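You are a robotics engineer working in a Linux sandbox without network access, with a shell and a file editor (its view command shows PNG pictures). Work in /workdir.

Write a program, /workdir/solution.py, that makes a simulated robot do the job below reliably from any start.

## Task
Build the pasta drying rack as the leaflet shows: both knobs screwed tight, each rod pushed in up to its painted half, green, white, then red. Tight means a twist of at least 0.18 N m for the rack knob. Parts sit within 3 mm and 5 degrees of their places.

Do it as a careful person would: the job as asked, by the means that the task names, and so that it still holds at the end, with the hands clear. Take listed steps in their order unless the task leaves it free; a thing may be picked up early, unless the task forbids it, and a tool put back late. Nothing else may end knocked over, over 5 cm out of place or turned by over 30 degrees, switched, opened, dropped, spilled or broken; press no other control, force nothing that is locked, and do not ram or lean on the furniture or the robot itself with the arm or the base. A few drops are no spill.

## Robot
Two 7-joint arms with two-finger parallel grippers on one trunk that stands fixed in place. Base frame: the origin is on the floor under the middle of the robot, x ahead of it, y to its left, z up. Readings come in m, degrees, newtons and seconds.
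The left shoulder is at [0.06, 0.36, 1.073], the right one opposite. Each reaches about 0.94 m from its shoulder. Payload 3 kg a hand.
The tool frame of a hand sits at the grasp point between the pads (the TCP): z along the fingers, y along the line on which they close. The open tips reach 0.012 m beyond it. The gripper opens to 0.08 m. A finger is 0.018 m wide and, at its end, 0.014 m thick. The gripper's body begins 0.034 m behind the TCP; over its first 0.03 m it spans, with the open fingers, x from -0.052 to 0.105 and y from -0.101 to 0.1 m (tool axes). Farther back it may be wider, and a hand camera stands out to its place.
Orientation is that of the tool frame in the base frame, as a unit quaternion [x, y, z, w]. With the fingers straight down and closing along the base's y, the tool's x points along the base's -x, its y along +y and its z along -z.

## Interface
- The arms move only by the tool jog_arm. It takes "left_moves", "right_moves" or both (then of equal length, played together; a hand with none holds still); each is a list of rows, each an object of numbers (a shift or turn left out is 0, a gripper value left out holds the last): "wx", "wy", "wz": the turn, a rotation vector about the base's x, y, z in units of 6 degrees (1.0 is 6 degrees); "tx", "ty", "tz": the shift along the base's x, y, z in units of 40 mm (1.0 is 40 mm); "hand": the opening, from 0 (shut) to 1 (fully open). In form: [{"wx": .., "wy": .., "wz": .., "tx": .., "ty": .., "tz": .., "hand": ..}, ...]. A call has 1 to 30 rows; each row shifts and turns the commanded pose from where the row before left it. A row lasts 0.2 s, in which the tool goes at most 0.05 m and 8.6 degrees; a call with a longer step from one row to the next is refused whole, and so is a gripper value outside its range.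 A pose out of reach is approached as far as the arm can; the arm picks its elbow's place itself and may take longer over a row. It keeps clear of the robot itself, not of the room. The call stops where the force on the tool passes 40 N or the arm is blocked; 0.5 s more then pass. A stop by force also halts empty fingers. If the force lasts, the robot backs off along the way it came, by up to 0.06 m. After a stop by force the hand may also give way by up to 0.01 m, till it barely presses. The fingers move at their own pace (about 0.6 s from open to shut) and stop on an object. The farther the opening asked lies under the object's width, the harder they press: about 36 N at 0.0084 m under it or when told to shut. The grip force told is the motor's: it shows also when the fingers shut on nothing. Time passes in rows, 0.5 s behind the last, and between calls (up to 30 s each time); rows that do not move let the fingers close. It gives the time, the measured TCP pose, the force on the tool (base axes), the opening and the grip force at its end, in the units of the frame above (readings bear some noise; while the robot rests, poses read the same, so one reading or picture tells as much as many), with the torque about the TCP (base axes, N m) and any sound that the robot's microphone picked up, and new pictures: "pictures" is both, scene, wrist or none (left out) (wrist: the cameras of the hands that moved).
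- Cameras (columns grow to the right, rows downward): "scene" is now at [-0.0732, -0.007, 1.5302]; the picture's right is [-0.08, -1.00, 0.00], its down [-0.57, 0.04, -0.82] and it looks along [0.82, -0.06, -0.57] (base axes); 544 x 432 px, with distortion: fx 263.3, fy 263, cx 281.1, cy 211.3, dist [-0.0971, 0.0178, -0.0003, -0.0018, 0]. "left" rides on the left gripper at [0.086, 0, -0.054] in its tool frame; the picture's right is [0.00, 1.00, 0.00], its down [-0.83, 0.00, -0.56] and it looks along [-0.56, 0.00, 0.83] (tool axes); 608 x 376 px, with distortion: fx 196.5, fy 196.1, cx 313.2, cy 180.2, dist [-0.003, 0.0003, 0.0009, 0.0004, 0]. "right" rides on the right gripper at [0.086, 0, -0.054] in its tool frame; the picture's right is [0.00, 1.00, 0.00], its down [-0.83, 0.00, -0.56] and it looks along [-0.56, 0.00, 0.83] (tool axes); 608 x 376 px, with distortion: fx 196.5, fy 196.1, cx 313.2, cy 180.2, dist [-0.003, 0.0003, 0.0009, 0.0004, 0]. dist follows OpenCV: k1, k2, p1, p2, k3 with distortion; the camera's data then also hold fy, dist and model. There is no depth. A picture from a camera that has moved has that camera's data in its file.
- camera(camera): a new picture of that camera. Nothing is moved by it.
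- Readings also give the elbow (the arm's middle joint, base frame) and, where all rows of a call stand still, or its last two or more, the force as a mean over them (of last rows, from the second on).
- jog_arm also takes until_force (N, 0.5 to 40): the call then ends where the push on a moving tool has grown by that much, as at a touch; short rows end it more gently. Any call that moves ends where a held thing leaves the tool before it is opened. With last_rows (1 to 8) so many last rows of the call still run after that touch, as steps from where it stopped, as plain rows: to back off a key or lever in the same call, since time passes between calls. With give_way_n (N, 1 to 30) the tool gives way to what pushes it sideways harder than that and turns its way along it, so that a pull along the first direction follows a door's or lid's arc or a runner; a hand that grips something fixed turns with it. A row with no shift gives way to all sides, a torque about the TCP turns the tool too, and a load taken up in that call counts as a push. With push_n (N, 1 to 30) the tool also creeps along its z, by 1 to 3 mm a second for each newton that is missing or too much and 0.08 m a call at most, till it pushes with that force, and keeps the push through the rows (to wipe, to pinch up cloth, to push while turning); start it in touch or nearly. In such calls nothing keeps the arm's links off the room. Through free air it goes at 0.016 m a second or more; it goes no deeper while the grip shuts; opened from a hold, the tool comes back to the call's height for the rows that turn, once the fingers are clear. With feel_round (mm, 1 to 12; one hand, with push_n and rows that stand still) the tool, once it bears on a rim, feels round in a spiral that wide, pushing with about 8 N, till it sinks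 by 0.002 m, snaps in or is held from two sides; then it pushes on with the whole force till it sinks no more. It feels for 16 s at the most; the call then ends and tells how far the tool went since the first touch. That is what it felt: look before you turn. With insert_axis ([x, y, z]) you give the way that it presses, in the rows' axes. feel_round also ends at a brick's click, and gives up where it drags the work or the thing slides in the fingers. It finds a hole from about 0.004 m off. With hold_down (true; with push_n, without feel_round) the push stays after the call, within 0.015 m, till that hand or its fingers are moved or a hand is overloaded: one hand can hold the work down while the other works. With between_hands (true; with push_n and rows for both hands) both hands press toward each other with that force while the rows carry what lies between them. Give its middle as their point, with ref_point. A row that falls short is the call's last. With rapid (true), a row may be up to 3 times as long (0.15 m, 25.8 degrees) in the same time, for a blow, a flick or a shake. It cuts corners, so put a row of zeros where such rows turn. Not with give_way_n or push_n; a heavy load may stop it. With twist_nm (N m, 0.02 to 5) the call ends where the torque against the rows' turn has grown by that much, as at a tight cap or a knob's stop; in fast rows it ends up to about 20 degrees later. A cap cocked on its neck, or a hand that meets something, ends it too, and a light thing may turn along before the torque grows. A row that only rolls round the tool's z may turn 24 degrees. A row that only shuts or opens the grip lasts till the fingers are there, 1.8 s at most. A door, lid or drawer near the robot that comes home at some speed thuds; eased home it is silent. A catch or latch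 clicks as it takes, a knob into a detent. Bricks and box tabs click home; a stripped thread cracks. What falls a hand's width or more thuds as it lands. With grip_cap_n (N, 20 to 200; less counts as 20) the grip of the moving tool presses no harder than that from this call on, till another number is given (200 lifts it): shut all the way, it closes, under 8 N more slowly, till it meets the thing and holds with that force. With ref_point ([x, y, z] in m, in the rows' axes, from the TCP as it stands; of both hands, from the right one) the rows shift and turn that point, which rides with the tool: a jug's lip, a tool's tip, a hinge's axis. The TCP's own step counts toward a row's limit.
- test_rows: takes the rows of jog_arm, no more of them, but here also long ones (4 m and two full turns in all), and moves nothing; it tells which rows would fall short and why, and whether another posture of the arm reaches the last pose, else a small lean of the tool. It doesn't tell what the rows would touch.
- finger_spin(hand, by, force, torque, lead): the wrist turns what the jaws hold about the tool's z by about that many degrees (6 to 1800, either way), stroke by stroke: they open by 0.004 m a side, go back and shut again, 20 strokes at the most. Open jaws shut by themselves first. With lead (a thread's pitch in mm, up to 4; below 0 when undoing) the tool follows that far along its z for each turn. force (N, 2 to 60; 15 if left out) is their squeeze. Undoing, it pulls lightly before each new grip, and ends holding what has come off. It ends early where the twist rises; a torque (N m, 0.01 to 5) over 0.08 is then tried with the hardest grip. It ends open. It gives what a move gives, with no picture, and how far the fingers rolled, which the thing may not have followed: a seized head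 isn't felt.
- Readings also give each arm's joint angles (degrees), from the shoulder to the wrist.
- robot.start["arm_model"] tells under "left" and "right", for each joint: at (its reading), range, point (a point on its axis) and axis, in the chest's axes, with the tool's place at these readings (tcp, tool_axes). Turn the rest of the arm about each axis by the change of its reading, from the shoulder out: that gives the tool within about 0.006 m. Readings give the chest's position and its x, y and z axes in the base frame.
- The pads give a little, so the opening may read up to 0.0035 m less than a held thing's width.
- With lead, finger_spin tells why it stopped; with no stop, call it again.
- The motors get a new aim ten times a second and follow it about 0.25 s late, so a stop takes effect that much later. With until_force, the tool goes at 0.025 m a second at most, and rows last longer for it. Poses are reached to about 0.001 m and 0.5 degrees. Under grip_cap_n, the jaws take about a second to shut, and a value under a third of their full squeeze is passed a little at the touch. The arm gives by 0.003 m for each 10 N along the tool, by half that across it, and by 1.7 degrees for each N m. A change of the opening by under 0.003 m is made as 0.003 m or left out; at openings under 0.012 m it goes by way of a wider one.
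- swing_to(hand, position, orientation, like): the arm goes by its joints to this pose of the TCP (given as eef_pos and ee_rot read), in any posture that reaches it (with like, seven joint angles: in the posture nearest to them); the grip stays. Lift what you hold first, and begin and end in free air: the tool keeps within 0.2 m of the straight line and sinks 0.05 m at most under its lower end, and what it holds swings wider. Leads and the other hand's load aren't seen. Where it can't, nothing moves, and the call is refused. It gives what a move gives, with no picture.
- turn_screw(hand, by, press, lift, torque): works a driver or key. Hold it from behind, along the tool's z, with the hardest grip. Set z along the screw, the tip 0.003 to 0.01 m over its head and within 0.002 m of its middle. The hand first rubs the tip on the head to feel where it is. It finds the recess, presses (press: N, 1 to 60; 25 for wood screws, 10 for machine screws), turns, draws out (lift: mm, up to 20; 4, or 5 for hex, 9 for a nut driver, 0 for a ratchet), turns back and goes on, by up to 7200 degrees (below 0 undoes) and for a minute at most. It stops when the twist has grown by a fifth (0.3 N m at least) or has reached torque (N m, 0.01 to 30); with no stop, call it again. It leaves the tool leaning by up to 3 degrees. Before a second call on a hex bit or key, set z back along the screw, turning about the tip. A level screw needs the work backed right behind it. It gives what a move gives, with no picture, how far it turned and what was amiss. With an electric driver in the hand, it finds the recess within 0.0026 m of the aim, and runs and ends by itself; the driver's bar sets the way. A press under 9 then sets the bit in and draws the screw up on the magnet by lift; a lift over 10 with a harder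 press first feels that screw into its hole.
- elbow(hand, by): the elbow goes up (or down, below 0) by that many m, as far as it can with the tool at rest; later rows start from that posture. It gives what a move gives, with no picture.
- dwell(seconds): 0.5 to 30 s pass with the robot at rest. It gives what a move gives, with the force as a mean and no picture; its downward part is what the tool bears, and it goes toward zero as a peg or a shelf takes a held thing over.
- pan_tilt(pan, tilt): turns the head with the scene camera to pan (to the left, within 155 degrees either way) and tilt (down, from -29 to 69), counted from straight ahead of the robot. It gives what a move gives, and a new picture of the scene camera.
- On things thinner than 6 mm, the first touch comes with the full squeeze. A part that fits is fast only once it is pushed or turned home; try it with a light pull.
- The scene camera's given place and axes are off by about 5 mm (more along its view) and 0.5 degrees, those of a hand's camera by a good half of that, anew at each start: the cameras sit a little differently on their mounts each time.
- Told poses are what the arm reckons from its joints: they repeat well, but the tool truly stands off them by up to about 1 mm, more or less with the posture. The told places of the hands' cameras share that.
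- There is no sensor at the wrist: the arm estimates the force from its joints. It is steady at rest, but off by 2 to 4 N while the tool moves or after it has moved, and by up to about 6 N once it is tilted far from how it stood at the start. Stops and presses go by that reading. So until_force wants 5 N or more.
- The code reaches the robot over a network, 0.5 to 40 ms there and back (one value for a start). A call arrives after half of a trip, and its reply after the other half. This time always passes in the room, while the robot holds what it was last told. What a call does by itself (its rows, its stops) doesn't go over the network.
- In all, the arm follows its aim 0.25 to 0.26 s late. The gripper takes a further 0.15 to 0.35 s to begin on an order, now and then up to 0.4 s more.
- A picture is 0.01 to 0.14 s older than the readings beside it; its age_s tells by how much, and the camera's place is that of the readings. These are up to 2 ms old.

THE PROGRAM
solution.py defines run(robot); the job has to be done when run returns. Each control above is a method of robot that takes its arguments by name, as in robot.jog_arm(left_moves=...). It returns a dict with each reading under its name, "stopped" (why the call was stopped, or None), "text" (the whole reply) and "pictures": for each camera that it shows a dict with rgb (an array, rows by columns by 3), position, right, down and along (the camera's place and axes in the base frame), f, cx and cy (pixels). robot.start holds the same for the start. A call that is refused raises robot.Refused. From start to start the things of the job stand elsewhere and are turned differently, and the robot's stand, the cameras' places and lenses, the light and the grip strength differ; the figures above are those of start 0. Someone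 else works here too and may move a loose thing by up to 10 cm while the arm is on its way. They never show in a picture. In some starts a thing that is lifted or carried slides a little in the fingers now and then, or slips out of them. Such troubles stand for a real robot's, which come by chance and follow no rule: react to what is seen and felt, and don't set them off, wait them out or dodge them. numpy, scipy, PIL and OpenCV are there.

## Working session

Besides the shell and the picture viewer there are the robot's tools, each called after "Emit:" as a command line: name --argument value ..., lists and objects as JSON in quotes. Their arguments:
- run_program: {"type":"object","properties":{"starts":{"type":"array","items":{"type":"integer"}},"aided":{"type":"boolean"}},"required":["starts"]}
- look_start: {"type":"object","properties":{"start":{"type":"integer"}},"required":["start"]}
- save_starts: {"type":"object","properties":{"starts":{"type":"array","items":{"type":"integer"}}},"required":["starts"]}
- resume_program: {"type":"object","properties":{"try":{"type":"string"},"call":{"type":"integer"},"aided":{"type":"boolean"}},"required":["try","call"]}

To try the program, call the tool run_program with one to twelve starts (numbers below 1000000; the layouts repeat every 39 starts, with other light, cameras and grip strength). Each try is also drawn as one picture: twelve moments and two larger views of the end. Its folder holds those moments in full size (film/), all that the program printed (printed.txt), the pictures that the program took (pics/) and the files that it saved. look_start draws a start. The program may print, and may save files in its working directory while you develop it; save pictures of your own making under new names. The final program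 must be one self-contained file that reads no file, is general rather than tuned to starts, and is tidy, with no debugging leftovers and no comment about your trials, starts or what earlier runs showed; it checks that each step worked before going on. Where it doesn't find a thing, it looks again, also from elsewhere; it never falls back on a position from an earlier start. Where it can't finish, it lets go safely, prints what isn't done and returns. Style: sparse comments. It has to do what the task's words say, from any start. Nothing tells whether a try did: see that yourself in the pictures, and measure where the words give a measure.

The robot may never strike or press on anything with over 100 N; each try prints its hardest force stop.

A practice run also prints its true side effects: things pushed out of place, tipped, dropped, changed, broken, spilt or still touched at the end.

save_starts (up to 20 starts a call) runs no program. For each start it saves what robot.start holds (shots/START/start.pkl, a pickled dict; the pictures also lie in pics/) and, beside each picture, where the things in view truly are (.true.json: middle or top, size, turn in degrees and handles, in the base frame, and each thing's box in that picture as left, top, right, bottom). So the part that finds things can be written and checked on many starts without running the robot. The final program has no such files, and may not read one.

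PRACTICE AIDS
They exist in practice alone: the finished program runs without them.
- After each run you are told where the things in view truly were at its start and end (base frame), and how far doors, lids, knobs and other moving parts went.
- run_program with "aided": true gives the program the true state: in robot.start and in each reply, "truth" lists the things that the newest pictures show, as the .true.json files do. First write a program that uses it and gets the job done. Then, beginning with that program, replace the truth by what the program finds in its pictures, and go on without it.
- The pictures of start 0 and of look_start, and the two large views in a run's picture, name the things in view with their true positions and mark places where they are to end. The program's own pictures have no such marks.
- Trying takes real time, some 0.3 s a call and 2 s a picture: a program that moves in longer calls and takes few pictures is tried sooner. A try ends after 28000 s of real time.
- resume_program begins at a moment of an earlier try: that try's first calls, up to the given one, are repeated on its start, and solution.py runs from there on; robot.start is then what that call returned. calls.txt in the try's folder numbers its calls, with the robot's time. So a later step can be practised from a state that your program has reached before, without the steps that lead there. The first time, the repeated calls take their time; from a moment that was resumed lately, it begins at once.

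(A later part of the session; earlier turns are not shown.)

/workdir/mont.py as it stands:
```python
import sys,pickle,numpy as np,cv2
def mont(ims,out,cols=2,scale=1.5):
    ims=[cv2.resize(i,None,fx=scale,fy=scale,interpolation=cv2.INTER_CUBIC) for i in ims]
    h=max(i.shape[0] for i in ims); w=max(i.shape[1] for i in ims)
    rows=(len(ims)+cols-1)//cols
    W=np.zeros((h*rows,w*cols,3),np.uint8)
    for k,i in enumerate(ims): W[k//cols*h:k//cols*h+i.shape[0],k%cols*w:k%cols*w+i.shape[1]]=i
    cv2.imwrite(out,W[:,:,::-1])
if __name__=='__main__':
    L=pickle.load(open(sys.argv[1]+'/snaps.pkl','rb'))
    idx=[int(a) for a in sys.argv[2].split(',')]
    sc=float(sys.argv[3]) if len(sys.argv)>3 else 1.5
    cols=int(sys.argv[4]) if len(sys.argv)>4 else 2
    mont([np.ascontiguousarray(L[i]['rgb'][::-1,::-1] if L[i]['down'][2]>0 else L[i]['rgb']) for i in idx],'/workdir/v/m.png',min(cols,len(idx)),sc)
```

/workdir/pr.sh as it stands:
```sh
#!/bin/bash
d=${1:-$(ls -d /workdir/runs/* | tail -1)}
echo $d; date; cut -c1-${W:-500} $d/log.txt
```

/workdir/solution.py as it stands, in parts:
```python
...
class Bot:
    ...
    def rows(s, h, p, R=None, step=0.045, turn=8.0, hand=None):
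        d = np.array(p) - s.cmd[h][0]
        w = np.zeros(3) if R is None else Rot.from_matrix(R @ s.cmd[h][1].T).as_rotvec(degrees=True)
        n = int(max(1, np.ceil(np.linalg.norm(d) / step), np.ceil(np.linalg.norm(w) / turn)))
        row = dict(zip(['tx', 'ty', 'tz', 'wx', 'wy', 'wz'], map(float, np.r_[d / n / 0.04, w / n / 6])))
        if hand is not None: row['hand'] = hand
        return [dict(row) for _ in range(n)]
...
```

```bash
cd /workdir; for d in $(ls -d runs/* | tail -3); do ./pr.sh $d; stat -c '%y %n' $d/log.txt $d/film.png; done; python3 mont.py runs/005_start0 1,3,4,5 1.3
```

```text
runs/009_start0
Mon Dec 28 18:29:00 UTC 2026
1 t1 r  [450.1 -400.1 1080.1] e [0.1 -0.1 0.1] [0.1 -0.1 -0.0] F [0 1 1] Tz -0.23 o80.0 q [-4 -28 -2 145 -1 62 -5] 
2 t2 l  [649.7 -7.6 1079.6] e [-0.3 -0.6 -0.4] [0.2 0.2 -0.0] F [2 -0 -0] Tz 0.11 o80.0 q [22 16 11 102 -5 42 4] 
3 t4 l  [810.2 -98.8 1015.8] e [-14.8 8.2 5.8] [0.2 0.3 -0.1] F [1 -0 -1] Tz 0.14 o80.0 q [29 68 8 28 -8 61 2] left hand out of reach, approached as far as the arm can: row 5 (row 5: the arm is stretched; short by 0.018 m and 0.0 degrees)
    25 1 left hand would fall short: row 5, 7, 9, 17, 18, 20, 21, 22, 23, 24, 25, 26, 27, 28, 29, 30 (row 5: the arm is stretched; short by 0.002 m and 5.0 degrees; no clear postu ['left hand would fall short', 'truth']
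    25 -1 left hand would fall short: row 4, 6, 11, 17, 18, 21, 22, 23, 24, 25, 26, 27, 28, 29, 30 (row 4: the arm is stretched; short by 0.002 m and 5.0 degrees; no clear posture  ['left hand would fall short', 'truth']
4 t5 l  [824.6 -106.6 1010.4] e [-0.4 0.4 0.4] [0.1 0.3 0.0] F [1 0 -1] Tz 0.08 o80.0 q [26 60 10 47 -12 39 4] 
    35 1 left hand would fall short: row 7, 10, 12, 13, 14, 15, 16, 17, 18, 19, 20, 21, 22, 23, 24, 25, 26, 27, 28, 29, 30 (row 7: the arm is stretched; short by 0.002 m and 5.0 d 
    35 -1 left hand would fall short: row 7, 9, 12, 13, 14, 15, 16, 17, 18, 19, 20, 21, 22, 23, 24, 25, 26, 27, 28, 29, 30 (row 7: the arm is stretched; short by 0.002 m and 5.0 de 
5 t6 l  [825.3 -106.7 1009.5] e [0.3 0.3 -0.5] [0.0 0.1 0.3] F [0 -0 -2] Tz 0.12 o80.0 q [34 63 -2 40 -15 45 30] 
6 t8 l  [825.2 -105.9 1009.9] e [0.2 1.1 -0.1] [-0.1 -0.1 -0.1] F [1 0 -1] Tz 0.04 o80.0 q [20 64 22 42 -7 44 -23] 
7 t10 l  [825.0 -106.7 1009.9] e [0.0 0.3 -0.1] [0.2 -0.1 0.1] F [0 -1 -1] Tz 0.16 o80.0 q [34 63 -3 41 -15 45 30] 
8 t11 l  [825.1 -106.5 1010.2] e [0.1 0.5 0.2] [0.2 -0.3 0.1] F [1 -0 -0] Tz 0.0 o80.0 q [27 60 9 48 -11 38 4] 
9 t12 l  [825.0 -106.5 1010.4] e [0.0 0.5 0.4] [-0.2 -0.2 -0.2] F [1 -1 -0] Tz 0.1 o80.0 q [26 55 8 61 -12 19 6] 
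    45 1 left hand would fall short: row 10, 11, 12, 13, 14, 15, 16, 17, 18, 19, 20, 21, 22, 23, 24, 25, 26, 27, 28, 29, 30 (row 10: the arm is stretched; short by 0.001 m and 4.0 
    45 -1 left hand would fall short: row 10, 11, 12, 13, 14, 15, 16, 17, 18, 19, 20, 21, 22, 23, 24, 25, 26, 27, 28, 29, 30 (row 10: the arm is stretched; short by 0.0 m and 4.0 d 
10 t13 l  [824.8 -106.5 1010.5] e [-0.2 0.5 0.5] [-0.1 0.1 -0.1] F [2 -0 -1] Tz -0.03 o80.0 q [27 55 5 67 -14 4 10] 
    55 1 left hand would fall short: row 11, 12, 13, 14, 15, 16, 17, 18, 19, 20, 21, 22, 23, 24, 25, 26, 27, 28, 29, 30 (row 11: the arm is stretched; short by 0.001 m and 4.0 deg 
    55 -1 left hand would fall short: row 11, 12, 13, 14, 15, 16, 17, 18, 19, 20, 21, 22, 23, 24, 25, 26, 27, 28, 29, 30 (row 11: the arm is stretched; short by 0.0 m and 5.0 degre 
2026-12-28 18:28:34.609424083 +0000 runs/009_start0/log.txt
1970-01-01 00:00:00.000000000 +0000 runs/009_start0/film.png
runs/009_start19
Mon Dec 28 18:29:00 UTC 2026
1 t2 r  [449.3 -399.8 1079.5] e [-0.7 0.2 -0.5] [0.2 -0.2 0.1] F [2 0 -1] Tz 0.01 o80.0 q [4 -28 -9 146 -4 62 -2] 
2 t3 l  [650.0 193.5 1079.9] e [0.0 0.5 -0.1] [0.1 0.1 -0.0] F [0 -2 -1] Tz 0.12 o80.0 q [6 2 10 121 1 37 -5] 
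3 t6 l  [825.2 93.4 1011.0] e [0.2 0.4 1.0] [0.1 -0.1 0.2] F [-0 -1 0] Tz 0.02 o80.0 q [13 40 8 78 -8 38 4] 
    25 1 left hand would fall short: row 17, 18, 19, 20, 21, 22, 23, 24, 25, 26, 27, 28, 29, 30 (row 17: the arm is stretched; short by 0.001 m and 4.0 degrees; no clear posture r ['left hand would fall short', 'truth']
    25 -1 left hand would fall short: row 17, 18, 19, 20, 21, 22, 23, 24, 25, 26, 27, 28, 29, 30 (row 17: the arm is stretched; short by 0.001 m and 4.0 degrees; no clear posture r ['left hand would fall short', 'truth']
4 t7 l  [825.3 93.0 1009.5] e [0.3 0.0 -0.5] [0.0 -0.1 0.0] F [-1 -1 -1] Tz 0.04 o80.0 q [13 37 7 87 -9 21 6] 
    35 1 left hand would fall short: row 17, 18, 19, 20, 21, 22, 23, 24, 25, 26, 27, 28, 29, 30 (row 17: the arm is stretched; short by 0.001 m and 4.0 degrees; no clear posture r 
    35 -1 left hand would fall short: row 17, 18, 19, 20, 21, 22, 23, 24, 25, 26, 27, 28, 29, 30 (row 17: the arm is stretched; short by 0.001 m and 4.0 degrees; no clear posture r 
5 t10 l  [824.9 92.7 1009.7] e [-0.1 -0.3 -0.3] [-0.2 0.1 0.2] F [1 0 -0] Tz -0.02 o80.0 q [40 54 -27 55 -14 65 81] 
6 t14 l  [825.4 93.1 1010.3] e [0.4 0.1 0.3] [-0.1 -0.1 -0.0] F [2 -0 2] Tz -0.05 o80.0 q [-10 59 44 56 -2 64 -75] 
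7 t16 l  [825.6 93.1 1009.8] e [0.6 0.1 -0.2] [-0.1 -0.2 -0.0] F [0 1 -0] Tz -0.12 o80.0 q [41 54 -28 56 -13 65 81] 
8 t18 l  [825.6 93.4 1010.6] e [0.6 0.4 0.6] [-0.1 -0.0 -0.2] F [0 -1 0] Tz 0.08 o80.0 q [14 37 6 87 -8 21 4] 
9 t19 l  [824.6 92.6 1010.0] e [-0.4 -0.4 0.0] [0.0 0.1 -0.1] F [-1 -2 -1] Tz 0.12 o80.0 q [15 37 4 93 -9 5 7] 
    45 1 left hand would fall short: row 17, 18, 19, 20, 21, 22, 23, 24, 25, 26, 27, 28, 29, 30 (row 17: the arm is stretched; short by 0.0 m and 3.0 degrees; no clear posture rea 
    45 -1 left hand would fall short: row 17, 18, 19, 20, 21, 22, 23, 24, 25, 26, 27, 28, 29, 30 (row 17: the arm is stretched; short by 0.001 m and 3.0 degrees; no clear posture r 
10 t20 l  [825.4 93.5 1010.4] e [0.4 0.5 0.4] [-0.2 -0.1 -0.2] F [-2 -0 1] Tz -0.09 o80.0 q [19 38 -1 96 -10 -10 9] 
    55 1 left hand would fall short: row 18, 19, 20, 21, 22, 23, 24, 25, 26, 27, 28, 29, 30 (row 18: the arm is stretched; short by 0.001 m and 5.0 degrees; no clear posture reach 
    55 -1 left hand would fall short: row 18, 19, 20, 21, 22, 23, 24, 25, 26, 27, 28, 29, 30 (row 18: the arm is stretched; short by 0.001 m and 5.0 degrees; no clear posture reach 
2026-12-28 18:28:48.853246021 +0000 runs/009_start19/log.txt
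1970-01-01 00:00:00.000000000 +0000 runs/009_start19/film.png
runs/009_start4
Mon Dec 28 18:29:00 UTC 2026
1 t2 r  [450.6 -398.7 1080.2] e [0.6 1.3 0.2] [0.0 0.0 0.0] F [1 -2 -1] Tz 0.12 o80.0 q [2 -28 -7 145 -4 63 -3] 
2 t4 l  [650.2 93.4 1081.0] e [0.2 0.4 1.0] [0.1 0.1 -0.2] F [-1 2 0] Tz -0.07 o80.0 q [15 8 10 114 -1 39 -1] 
3 t6 l  [825.3 -7.5 1010.0] e [0.3 -0.5 0.0] [-0.0 0.2 -0.2] F [1 1 0] Tz -0.09 o80.0 q [21 50 8 61 -7 45 3] 
    25 1 left hand would fall short: row 12, 13, 14, 15, 16, 18, 19, 20, 21, 22, 23, 24, 25, 26, 27, 28, 29, 30 (row 12: the arm is stretched; short by 0.001 m and 4.0 degrees; no ['left hand would fall short', 'truth']
    25 -1 left hand would fall short: row 12, 13, 14, 15, 16, 17, 18, 19, 20, 21, 22, 24, 25, 26, 27, 28, 29, 30 (row 12: the arm is stretched; short by 0.001 m and 3.0 degrees; no ['left hand would fall short', 'truth']
4 t6 l  [824.9 -6.5 1011.3] e [-0.1 0.5 1.3] [0.2 -0.1 0.0] F [1 0 1] Tz -0.12 o80.0 q [21 45 7 74 -9 27 5] 
    35 1 left hand would fall short: row 14, 15, 16, 17, 18, 19, 20, 21, 22, 23, 24, 25, 26, 27, 28, 29, 30 (row 14: the arm is stretched; short by 0.001 m and 4.0 degrees; no cle 
    35 -1 left hand would fall short: row 14, 15, 16, 17, 18, 19, 20, 21, 22, 23, 24, 25, 26, 27, 28, 29, 30 (row 14: the arm is stretched; short by 0.001 m and 4.0 degrees; no cle 
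5 t8 l  [824.8 -7.0 1010.2] e [-0.2 0.0 0.2] [-0.2 0.0 0.1] F [-3 3 -3] Tz -0.13 o80.0 q [41 58 -22 48 -14 59 67] 
6 t12 l  [824.8 -6.6 1010.4] e [-0.2 0.4 0.4] [0.3 0.1 -0.2] F [2 2 1] Tz -0.25 o80.0 q [4 62 37 48 -2 58 -62] 
7 t14 l  [825.3 -6.5 1010.4] e [0.3 0.5 0.4] [0.1 0.1 -0.1] F [-0 2 -2] Tz -0.32 o80.0 q [41 58 -22 48 -13 59 67] 
8 t16 l  [824.8 -6.6 1010.7] e [-0.2 0.4 0.7] [0.2 -0.3 -0.1] F [0 2 0] Tz 0.02 o80.0 q [21 45 6 74 -8 27 4] 
9 t16 l  [824.8 -6.1 1010.9] e [-0.2 0.9 0.9] [-0.2 0.1 0.0] F [1 3 -1] Tz -0.2 o80.0 q [21 44 5 81 -9 10 6] 
    45 1 left hand would fall short: row 15, 16, 17, 18, 19, 20, 21, 22, 23, 24, 25, 26, 27, 28, 29, 30 (row 15: the arm is stretched; short by 0.001 m and 5.0 degrees; no clear p 
    45 -1 left hand would fall short: row 15, 16, 17, 18, 19, 20, 21, 22, 23, 24, 25, 26, 27, 28, 29, 30 (row 15: the arm is stretched; short by 0.001 m and 5.0 degrees; no clear p 
10 t17 l  [824.7 -7.1 1010.5] e [-0.3 -0.1 0.5] [-0.0 0.0 -0.1] F [2 3 -2] Tz -0.14 o80.0 q [24 45 1 85 -10 -5 8] 
    55 1 left hand would fall short: row 15, 16, 17, 18, 19, 20, 21, 22, 23, 24, 25, 26, 27, 28, 29, 30 (row 15: the arm is stretched; short by 0.001 m and 5.0 degrees; no clear p 
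    55 -1 left hand would fall short: row 15, 16, 17, 18, 19, 20, 21, 22, 23, 24, 25, 26, 27, 28, 29, 30 (row 15: the arm is stretched; short by 0.001 m and 5.0 degrees; no clear p 
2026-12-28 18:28:42.067523298 +0000 runs/009_start4/log.txt
1970-01-01 00:00:00.000000000 +0000 runs/009_start4/film.png
```

View /workdir/v/m.png

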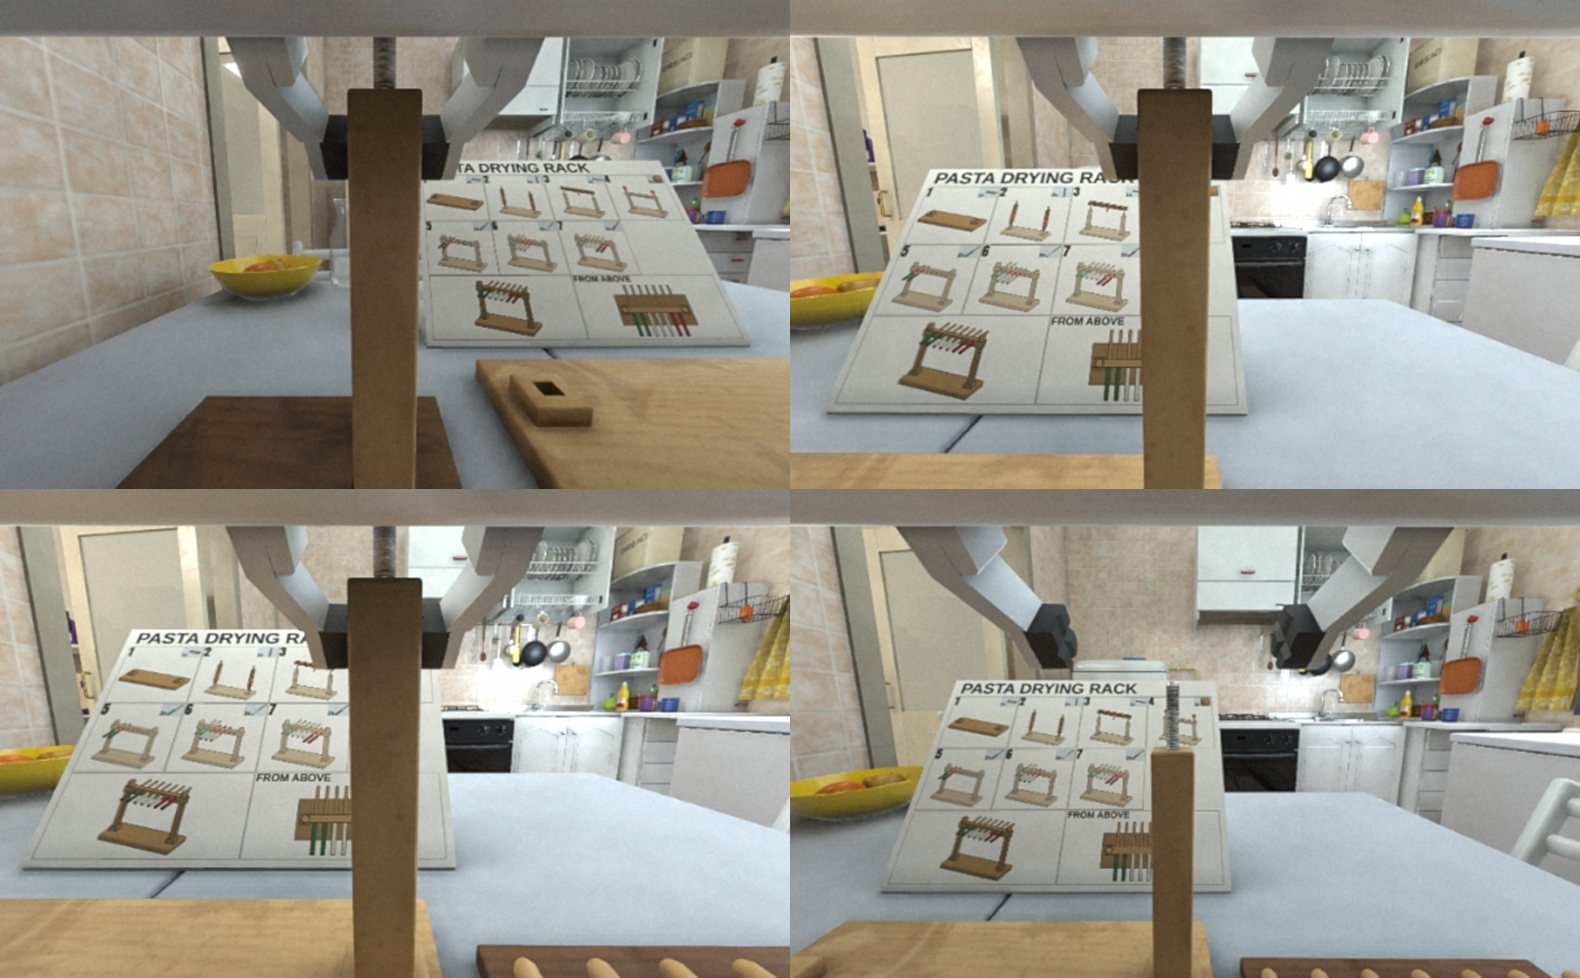

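```bash
cd /workdir
cat > parts/aid1.py <<'E'
import pickle
import numpy as np
import cv2
from scipy.spatial.transform import Rotation as Rot
DOWN = np.diag([-1.0, 1.0, -1.0])
X, Y, Z = np.eye(3)
SHOULDER = {'left': np.array([0.06, 0.36, 1.073]), 'right': np.array([0.06, -0.36, 1.073])}
PARK = {'left': np.array([0.5, 0.48, 1.1]), 'right': np.array([0.47, -0.42, 1.08])}
def rz(d): return Rot.from_euler('z', d, degrees=True).as_matrix()
def ry(d): return Rot.from_euler('y', d, degrees=True).as_matrix()
def rx(d): return Rot.from_euler('x', d, degrees=True).as_matrix()
def ori(lean=0, yaw=0, side=0): return rz(yaw) @ rx(side) @ ry(-lean) @ DOWN
def spare(h, p, R):
    v = p - 0.207 * R[:, 2] - SHOULDER[h]; a = v @ R[:, 2]
    return 0.716 - np.hypot(a, np.sqrt(v @ v - a * a) - 0.088)
def say(*a):
    with open('log.txt', 'a') as f: print(*a, file=f)
def fm(v, k=1): return '[' + ' '.join(('%.' + str(k) + 'f') % x for x in v) + ']'
class Lost(Exception): pass
class Bot:
    def __init__(s, robot):
        s.r = robot; s.last = robot.start; s.log = []; s.n = 0; s.T = {}
        s.cmd = {h: (s.pos(h), s.rot(h)) for h in ('left', 'right')}
    def call(s, name, **kw):
        s.last = getattr(s.r, name)(**kw); s.n += 1
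        return s.last
    def pos(s, h): return np.array(s.last[h + '_eef_pos'])
    def rot(s, h): return Rot.from_quat(s.last[h + '_ee_rot']).as_matrix()
    def go(s, h, *way, step=0.048, turn=8.4, hand=None, tag='', **kw):
        p0, R0 = s.cmd[h]; rows = []; poses = [(p0, R0)]
        for p, R in way:
            R = R0 if R is None else R; p = np.array(p, float)
            d = p - p0; w = Rot.from_matrix(R @ R0.T).as_rotvec(degrees=True)
            n = int(max(1, np.ceil(np.linalg.norm(d) / step), np.ceil(np.linalg.norm(w) / turn)))
            for i in range(1, n + 1):
                rows.append(dict(zip(['tx', 'ty', 'tz', 'wx', 'wy', 'wz'], map(float, np.r_[d / n / 0.04, w / n / 6]))))
                poses.append((p0 + d * i / n, Rot.from_rotvec(w * i / n, degrees=True).as_matrix() @ R0))
            p0, R0 = p, R
        if hand is not None: rows[0]['hand'] = hand
        ok = True
        for i in range(0, len(rows), 30):
            s.call('jog_arm', **{h + '_moves': rows[i:i + 30]}, **kw)
            if s.last['stopped'] or 'out of reach' in s.last['text']: ok = False; break
        s.cmd[h] = (p0, R0); s.show(h, tag)
        if not ok:
            if "row's line" in s.last['text'] and 'until_force' in kw:
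                a = poses[0][0]; u = (p0 - a) / np.linalg.norm(p0 - a)
                s.cmd[h] = (a + u * ((s.pos(h) - a) @ u), R0)
            else: s.cmd[h] = (s.pos(h), s.rot(h))
            if 'left the tool' in s.last['text']: raise Lost()
        return ok
    def show(s, h, tag=''):
        L = s.last; p, R = s.cmd[h]
        known = ('t:', 'left_', 'right_', 'chest', 'head', 'left joints allow', 'right joints allow')
        extra = ' | '.join(l for l in L['text'].split('\n') if not l.startswith(known))
        say(s.n, 't%.0f' % L['t'], h[0], tag, fm(s.pos(h) * 1000), 'e', fm((s.pos(h) - p) * 1000), fm(Rot.from_matrix(s.rot(h) @ R.T).as_rotvec(degrees=True)), 'F', fm(L[h + '_contact_force'], 0), 'Tz', L[h + '_wrist_torque'][2], 'o%.1f' % (L[h + '_opening'] * 1000), 'q', fm(L[h + '_joint angles'], 0), extra)
    def grip(s, h, v, **kw):
        s.call('jog_arm', **{h + '_moves': [{'hand': v}]}, **kw); s.show(h, 'grip')
    def snap(s, cam, tag=''):
        out = s.r.camera(camera=cam); s.n += 1
        p = dict(out['pictures'][cam]); p['cam'] = cam; p['tag'] = tag; p['n'] = s.n
        p['state'] = {k: v for k, v in s.last.items() if k not in ('pictures', 'arm_model', 'truth')}
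        p['truth'] = out['truth']
        p['png'] = cv2.imencode('.png', p.pop('rgb'))[1]
        pickle.dump(p, open('snap_%03d.pkl' % s.n, 'wb'))
        s.truth = out['truth']
        for t in s.truth: s.T[t['name']] = t
        return p
    def all(s, name): return [t for t in s.truth if name in t['name']]
    def near(s, name, p):
        t = min(s.all(name), key=lambda t: np.linalg.norm(np.array(t['centre']) - p))
        say('    ', t['name'], t['centre'], t['yaw'], t['tilt'], t['foot_top_z'])
        return np.array(t['centre']), t
def base(b):
    t = b.T['pasta rack base']; return np.array([*t['centre'][:2], 0]), t['yaw'] + 90
def survey(b):
    b.go('right', ([0.56, -0.25, 1.1], ori(0, 10)), tag='survey'); b.snap('right', 'survey')
    b.go('left', ([0.6, 0.2, 1.1], ori(0, 0)), tag='survey'); b.snap('left', 'survey'); b.snap('scene', 'survey')
    y = b.T['rack rail']['centre'][1]
    b.go('right', (PARK['right'], ori()))
    b.go('left', ([0.66, y + 0.05, 1.04], ori(10, -35))); b.snap('left', 'survey2')
    b.go('left', ([0.66, y, 0.98], ori(15, 0))); b.snap('left', 'base')
def drag(b):
    h = 'left'
    for k in range(3):
        c, yaw = base(b)
        if c[0] < 0.83: break
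        p = c + [-0.03, 0, 0.795]; R = ori(-32, -165)
        if k == 0: b.go(h, (p + [-0.1, 0, 0.25], ori(0, -80)), (p + [-0.07, 0, 0.22], ori(-20, -165)), hand=0)
        b.go(h, (p + 0.015 * Z, R)); b.snap(h, 'drag0')
        b.go(h, (p - 0.01 * Z, R), step=0.003, until_force=6, tag='touch')
        p = b.cmd[h][0] - (0.007 + 0.003 * k) * Z
        b.go(h, (p, R), tag='press')
        p = p + (0.824 - c[0]) * X
        b.go(h, (p, R), step=0.006, tag='drag')
        b.go(h, (p + 0.08 * Z, R)); b.snap(h, 'drag1'); b.near('base', c); b.near('rail board', c)
        if base(b)[0][0] < 0.83 or k == 2:
            b.go(h, (p + [-0.07, 0, 0.22], ori(-20, -165)), (p + [-0.1, 0, 0.25], ori(0, -80)), ([0.66, c[1], 1.0], ori(15)), hand=1); b.snap(h, 'base')
def post(b, side, off):
    h = 'left'
    loose = [t for t in b.all('rack post') if t['foot_top_z'][0] > 0.772 or t['tilt'] > 5]
    t = min(loose, key=lambda t: t['centre'][0]); q = np.array(t['centre'])
    for k in range(3):
        R = ori(47, t['yaw'] + 90); g = np.array([q[0], q[1], 0.956])
        b.go(h, (g + [-0.07, 0, 0.09], R), (g + [-0.04, 0, 0.045], R), hand=1); b.snap(h, 'post_pre')
        q2, t = b.near('rack post', q)
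        if np.linalg.norm(q2 - q) < 0.004: break
        q = q2
    b.go(h, (g, R), step=0.02); b.grip(h, 0); b.snap(h, 'post_grip')
    b.go(h, (g + 0.02 * Z, R), (g + 0.055 * Z, R), step=0.015, tag='lift')
    c, yaw = base(b); R = ori(47, yaw); s = c + rz(yaw) @ (0.14 * side * Y) + 0.947 * Z
    b.go(h, (g + [-0.02, -0.06, 0.06], R), (s + [-0.05, 0, 0.06], R)); b.snap(h, 'post_carry')
    b.go(h, (s + 0.04 * Z, R)); b.snap(h, 'post_hover')
    c, yaw = base(b); R = ori(47, yaw); s = c + rz(yaw) @ (0.14 * side * Y) + 0.947 * Z
    q, t = b.near('rack post', s)
    for o in (off, 0 * off):
        b.go(h, (s + 0.037 * Z + o, R), tag='off %s' % o)
        b.go(h, (s - 0.006 * Z + o, R), step=0.004, until_force=6, tag='insert')
        if b.pos(h)[2] < 0.952: break
    b.grip(h, 1); b.go(h, (s + [-0.05, 0, 0.05], R), (s + [-0.12, 0, 0.1], ori(30, -0))); b.snap(h, 'post_done'); b.near('rack post', s); b.near('base', s)
    b.go(h, ([0.68, c[1] + 0.18, 1.08], ori(20))); b.snap(h, 'overview')
def rail(b, off):
    h = 'left'
    q, t = b.near('rack rail', np.zeros(3))
    b.go(h, ([q[0] - 0.04, q[1], 0.97], ori(0))); b.snap(h, 'rail_pre'); q, t = b.near('rack rail', q)
    yaw = t['yaw'] + 90; R = ori(-35, 90 + yaw); g = q + rz(yaw) @ (0.0175 * Y); g[2] = 0.806
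    b.go(h, (g + 0.15 * Z, ori(0, 90)), (g + 0.07 * Z, R), hand=0.6); b.snap(h, 'rail_pre2'); b.near('rack rail', q)
    b.go(h, (g, R), step=0.02); b.grip(h, 0); b.snap(h, 'rail_grip')
    c, yaw = base(b); s = c + rz(yaw) @ (0.0175 * Y) + 0.982 * Z
    b.go(h, (g + 0.04 * Z, R), step=0.01, tag='lift'); R = ori(-35, 90 + yaw)
    b.go(h, (g + 0.23 * Z, R), (s + 0.047 * Z, R)); b.snap(h, 'rail_hover')
    b.go('right', (c + [-0.09, -0.25, 1.04], ori(35, 35))); b.snap('right', 'rail_hover'); b.near('rack rail', s)
    for o in (off, 0 * off):
        b.go(h, (s + 0.044 * Z + o, R), tag='off %s' % o)
        b.go(h, (s - 0.006 * Z + o, R), step=0.004, until_force=6, tag='insert')
        if b.pos(h)[2] < 0.988: break
    b.grip(h, 0.6); b.go(h, (s + [-0.01, 0.01, 0.06], R), (s + [-0.15, 0.1, 0.09], ori(0, 45)), (s + [-0.2, 0.2, 0.09], ori(0))); b.snap('right', 'rail_done'); b.near('rack rail', s); b.near('base', s)
    b.go('right', (PARK['right'], ori()))
def stroke_range(p, side, yaw0):
    az = np.degrees(np.arctan2(p[1] - 0.36, p[0] - 0.06)); best = None
    for lean in (0, 15, 25, 35, 45):
        def ok(a): return spare('left', p, ori(lean, a)) > 0.005 and (lean <= 25 or side * (a - yaw0) < 55)
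        lim = (80, 170) if lean == 0 else (80, 80)
        hi = lo = az
        if not ok(az): continue
        while hi < az + lim[0] and ok(hi + 2): hi += 2
        while lo > az - lim[1] and ok(lo - 2): lo -= 2
        if best is None or hi - lo > best[1] - best[2] + 8: best = (lean, hi, lo)
    return best
def knob(b, side, off, hard):
    h = 'left'; c, yaw = base(b); s = c + rz(yaw) @ (0.14 * side * Y) + 1.0135 * Z
    lean, hi, lo = stroke_range(s, side, yaw); say('range', lean, hi, lo)
    l0 = min(lean, 35); az = np.degrees(np.arctan2(s[1] - 0.36, s[0] - 0.06))
    b.go(h, ([0.6, c[1] + 0.3, 1.07], ori(0)), ([0.62, c[1] + 0.3, 0.95], ori(0)), hand=0.7); b.snap(h, 'knob_look')
    t = min([t for t in b.all('knob') if t['centre'][2] < 0.9], key=lambda t: t['centre'][1] * side); q = np.array(t['centre'])
    R = ori(l0, -25 if l0 else 0)
    for k in range(3):
        g = np.array([q[0], q[1], 0.812])
        b.go(h, (g + 0.05 * Z, R)); b.snap(h, 'knob_pre'); q2, t = b.near('knob', q)
        if np.linalg.norm(q2 - q) < 0.004: break
        q = q2
    b.go(h, (g, R), step=0.02); b.grip(h, 0, grip_cap_n=200); b.snap(h, 'knob_grip')
    b.go(h, (g + 0.03 * Z, R), step=0.01, tag='lift')
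    a0 = hi if lean == l0 else az + 22; R1 = ori(l0, a0)
    b.go(h, (g + 0.24 * Z, R), (s + [-0.05, 0, 0.03], ori(l0, az))); b.snap(h, 'knob_carry')
    b.go(h, (s + 0.008 * Z, ori(l0, az))); b.snap(h, 'knob_hover'); b.near('knob', s); b.near('base', s)
    b.go(h, (s + 0.005 * Z + off, R1), tag='off %s' % off); b.snap(h, 'knob_hover2')
    b.go(h, (s - 0.006 * Z + off, R1), step=0.002, until_force=5, tag='touch')
    p = s.copy(); p[2] = b.cmd[h][0][2]; done = 0; first = True
    while done < 3000:
        l, a, e = (lean, hi, lo) if not first or lean == l0 else (l0, a0, az - 22)
        if not first:
            b.go(h, *[(p, ori(l, x)) for x in np.linspace(cur, a, 3)[1:]], turn=23 if lean == 0 else 20, rapid=lean > 0, tag='back'); b.grip(h, 0)
        first = False
        p1 = p - Z * 0.00125 * (a - e) / 360
        ok = b.go(h, ((p + p1) / 2, ori(l, (a + e) / 2)), (p1, ori(l, e)), turn=16 if lean == 0 else 8.4, twist_nm=0.3, tag='stroke %d' % done)
        w = Rot.from_matrix(b.rot(h) @ ori(l, (a + e) / 2).T).as_rotvec(degrees=True)[2]; cur = (a + e) / 2 + w
        done += a - cur; p = p - Z * 0.00125 * (a - cur) / 360
        if not ok:
            t1 = b.last['left_wrist_torque'][2]
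            b.snap(h, 'knob_turn'); q, t = b.near('knob', s)
            if t['foot_top_z'][0] < 0.9885 and t1 > 0.15: break
        b.grip(h, 0.58)
        if int(done / 500) != int((done - a + cur) / 500) or done < 200: b.snap(h, 'knob_turn'); q, t = b.near('knob', s); b.near('base', s)
        if np.linalg.norm(q - s) > 0.03: raise Lost()
    say('done', done)
    b.grip(h, 0.58); b.go(h, (p, ori(lean, (cur + hi) / 2)), (p, ori(lean, hi))); b.grip(h, 0, grip_cap_n=200 if hard else 20)
    for k in range(1, 9):
        b.go(h, (p, ori(lean, hi - 5 * k)), tag='tight')
        if k % 4 == 0: b.snap(h, 'knob_tight'); b.near('knob', s); b.near('base', s)
    b.grip(h, 0.7, grip_cap_n=200); b.go(h, (p + [-0.02, 0, 0.04], None), (p + [-0.15, 0.05, 0.06], ori(20))); b.snap(h, 'knob_done'); b.near('knob', s); b.near('base', s)
def rod(b, colour, k, off):
    c, yaw = base(b); u = rz(yaw) @ X; hole = c + rz(yaw) @ [-0.013, 0.105 - 0.035 * k, 0.973]
    best = None
    for t in b.rods:
        if colour not in t['name']: continue
        q = np.array(t['centre']); ry_ = t['yaw'] + 90; v = rz(ry_) @ X
        for h in ('right', 'left'):
            for gd in (0.055, 0.07, 0.088):
                for s0 in ((0,) if h == 'right' else (0, -14)):
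                    for s1 in ((0, 20, 40, 55) if h == 'right' else (0,)):
                        m = min(spare(h, q - v * (0.013 + gd), ori(20, ry_, s0)), spare(h, hole - u * gd, ori(20, yaw, s1)))
                        sc = min(m, 0.025) - 0.003 * (h == 'left') - 0.05 * gd - 0.00005 * (s1 - s0) + 0.01 * q[1]
                        if best is None or sc > best[0]: best = (sc, m, t, h, gd, s0, s1)
    sc, m, t, h, gd, s0, s1 = best; q = np.array(t['centre']); say('rod', colour, k, h, 'spare %.3f' % m, gd, s0, s1)
    o = 'left' if h == 'right' else 'right'
    if np.linalg.norm(b.cmd[o][0] - PARK[o]) > 0.01: b.go(o, (PARK[o], ori()))
    for i in range(3):
        ry_ = t['yaw'] + 90; v = rz(ry_) @ X; R = ori(20, ry_, s0); up = rz(ry_) @ rx(s0) @ Z
        g = q - v * (0.013 + gd) + 0.0035 * up
        if i == 0: b.go(h, ([0.6, b.cmd[h][0][1], 1.03], None), ([0.6, g[1], 0.95], R), (g + 0.07 * up, R), hand=0.29)
        else: b.go(h, (g + 0.07 * up, R))
        b.snap(h, 'rod_pre'); q2, t = b.near(colour, q)
        if np.linalg.norm(q2 - q) < 0.002: break
        q = q2
    b.go(h, (g, R), step=0.02); b.grip(h, 0); b.snap(h, 'rod_grip')
    b.go(h, (g + 0.04 * Z, R), step=0.012, tag='lift'); b.snap(h, 'rod_lift')
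    b.rods = [t for t in b.all('drying rod') if t['centre'][2] < 0.8]
    R = ori(20, yaw, s1); up = rz(yaw) @ rx(s1) @ Z; e = hole - u * gd + 0.0035 * up
    w = e - u * 0.141
    b.go(h, ([w[0] - 0.05, g[1], 0.93], None), (w + [-0.03, 0, 0.045], R), (w, R)); b.snap(h, 'rod_hover')
    q, t = b.near(colour, hole - u * 0.128); qr, t = b.near('rack rail', hole)
    for o in (off, 0 * off):
        b.go(h, (w + o, R), tag='off %s' % o)
        b.go(h, (w + o + u * 0.028, R), step=0.005, tag='enter'); b.snap(h, 'rod_enter'); q2, t = b.near('rack rail', hole)
        if np.linalg.norm(q2 - qr) < 0.004: break
    b.go(h, (e - u * 0.012, R), step=0.02); b.go(h, (e + u * 0.002, R), step=0.005, tag='home'); b.grip(h, 0.25)
    b.go(h, (e + 0.04 * up, R), (e + 0.06 * Z - 0.06 * u, ori(20, yaw, s1 / 2)), step=0.03, hand=0.25); b.snap(h, 'rod_done'); b.near(colour, hole); b.near('rack rail', hole)
def run(robot):
    b = Bot(robot); rng = np.random.default_rng(int(abs(robot.start['left_eef_pos'][0]) * 1e4))
    def off(ax, sizes): return np.eye(3)[rng.choice(ax)] * rng.choice(sizes) * rng.choice([-1, 1]) / 1000
    def step(f, *a):
        for k in range(2):
            say('==', f.__name__, a)
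            try: return f(b, *a)
            except Lost:
                h = min(('left', 'right'), key=lambda h: b.last[h + '_opening']); say('LOST', h)
                b.snap(h, 'lost'); b.go(h, (b.cmd[h][0] + 0.1 * Z, None), hand=1); b.snap(h, 'lost'); b.snap('scene', 'lost')
                for t in b.truth: say('      ', t['name'], t['centre'], t['yaw'], t['tilt'])
                if any(t['tilt'] > 10 for t in b.truth if 'rod' not in t['name']): raise
                b.rods = [t for t in b.all('drying rod') if t['centre'][2] < 0.82]
    survey(b); drag(b)
    step(post, -1, off([0, 1], [1.5, 2.5, 3.5])); step(post, 1, off([0, 1], [1.5, 2.5, 3.5]))
    step(rail, off([0, 1], [1.5, 2.5, 3.5]))
    step(knob, -1, off([0, 1], [0, 1.2, 2]), False); step(knob, 1, off([0, 1], [1.2, 2, 3]), rng.random() < 0.6)
    b.go('left', (PARK['left'], ori())); b.go('right', ([0.58, base(b)[0][1] - 0.3, 1.0], ori())); b.snap('right', 'rods')
    b.rods = b.all('drying rod')
    for k, colour in enumerate(['green'] * 2 + ['white'] * 3 + ['red'] * 2): step(rod, colour, k, off([1, 2], [0, 1.5, 2.5, 3.5]))
    b.go('right', (PARK['right'], ori())); b.snap('scene', 'end')
E
cp parts/aid1.py solution.py; python3 -c "
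import solution as s, numpy as np
for x in (.82,.826):
  for y in (-.107,-.057,-.007,.043,.093,.173,.223,.373): print(x,y,s.stroke_range(np.array([x,y,1.0135]),-1 if y<.1 else 1,0))
"
```

```text
0.82 -0.107 (45, np.float64(8.430369517890309), np.float64(-53.56963048210969))
0.82 -0.057 (45, np.float64(25.247118785455815), np.float64(-54.75288121454419))
0.82 -0.007 (25, np.float64(20.224347872833956), np.float64(-71.77565212716604))
0.82 0.043 (25, np.float64(39.3587260741561), np.float64(-84.6412739258439))
0.82 0.093 (25, np.float64(54.642819498436964), np.float64(-93.35718050156304))
0.82 0.173 (0, np.float64(66.17681701704447), np.float64(-183.82318298295553))
0.82 0.223 (0, np.float64(69.7814223024642), np.float64(-180.2185776975358))
0.82 0.373 (0, np.float64(80.97996381798384), np.float64(-169.02003618201616))
0.826 -0.107 (45, np.float64(4.630984724060465), np.float64(-53.36901527593953))
0.826 -0.057 (45, np.float64(23.436727550271193), np.float64(-54.56327244972881))
0.826 -0.007 (25, np.float64(16.400347155341194), np.float64(-67.5996528446588))
0.826 0.043 (25, np.float64(35.518363443642336), np.float64(-80.48163655635767))
0.826 0.093 (25, np.float64(50.78328593864498), np.float64(-89.21671406135502))
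0.826 0.173 (15, np.float64(66.28098615150753), np.float64(-93.71901384849247))
0.826 0.223 (0, np.float64(69.85979612264143), np.float64(-180.14020387735857))
0.826 0.373 (0, np.float64(80.97228934054017), np.float64(-169.02771065945984))
```

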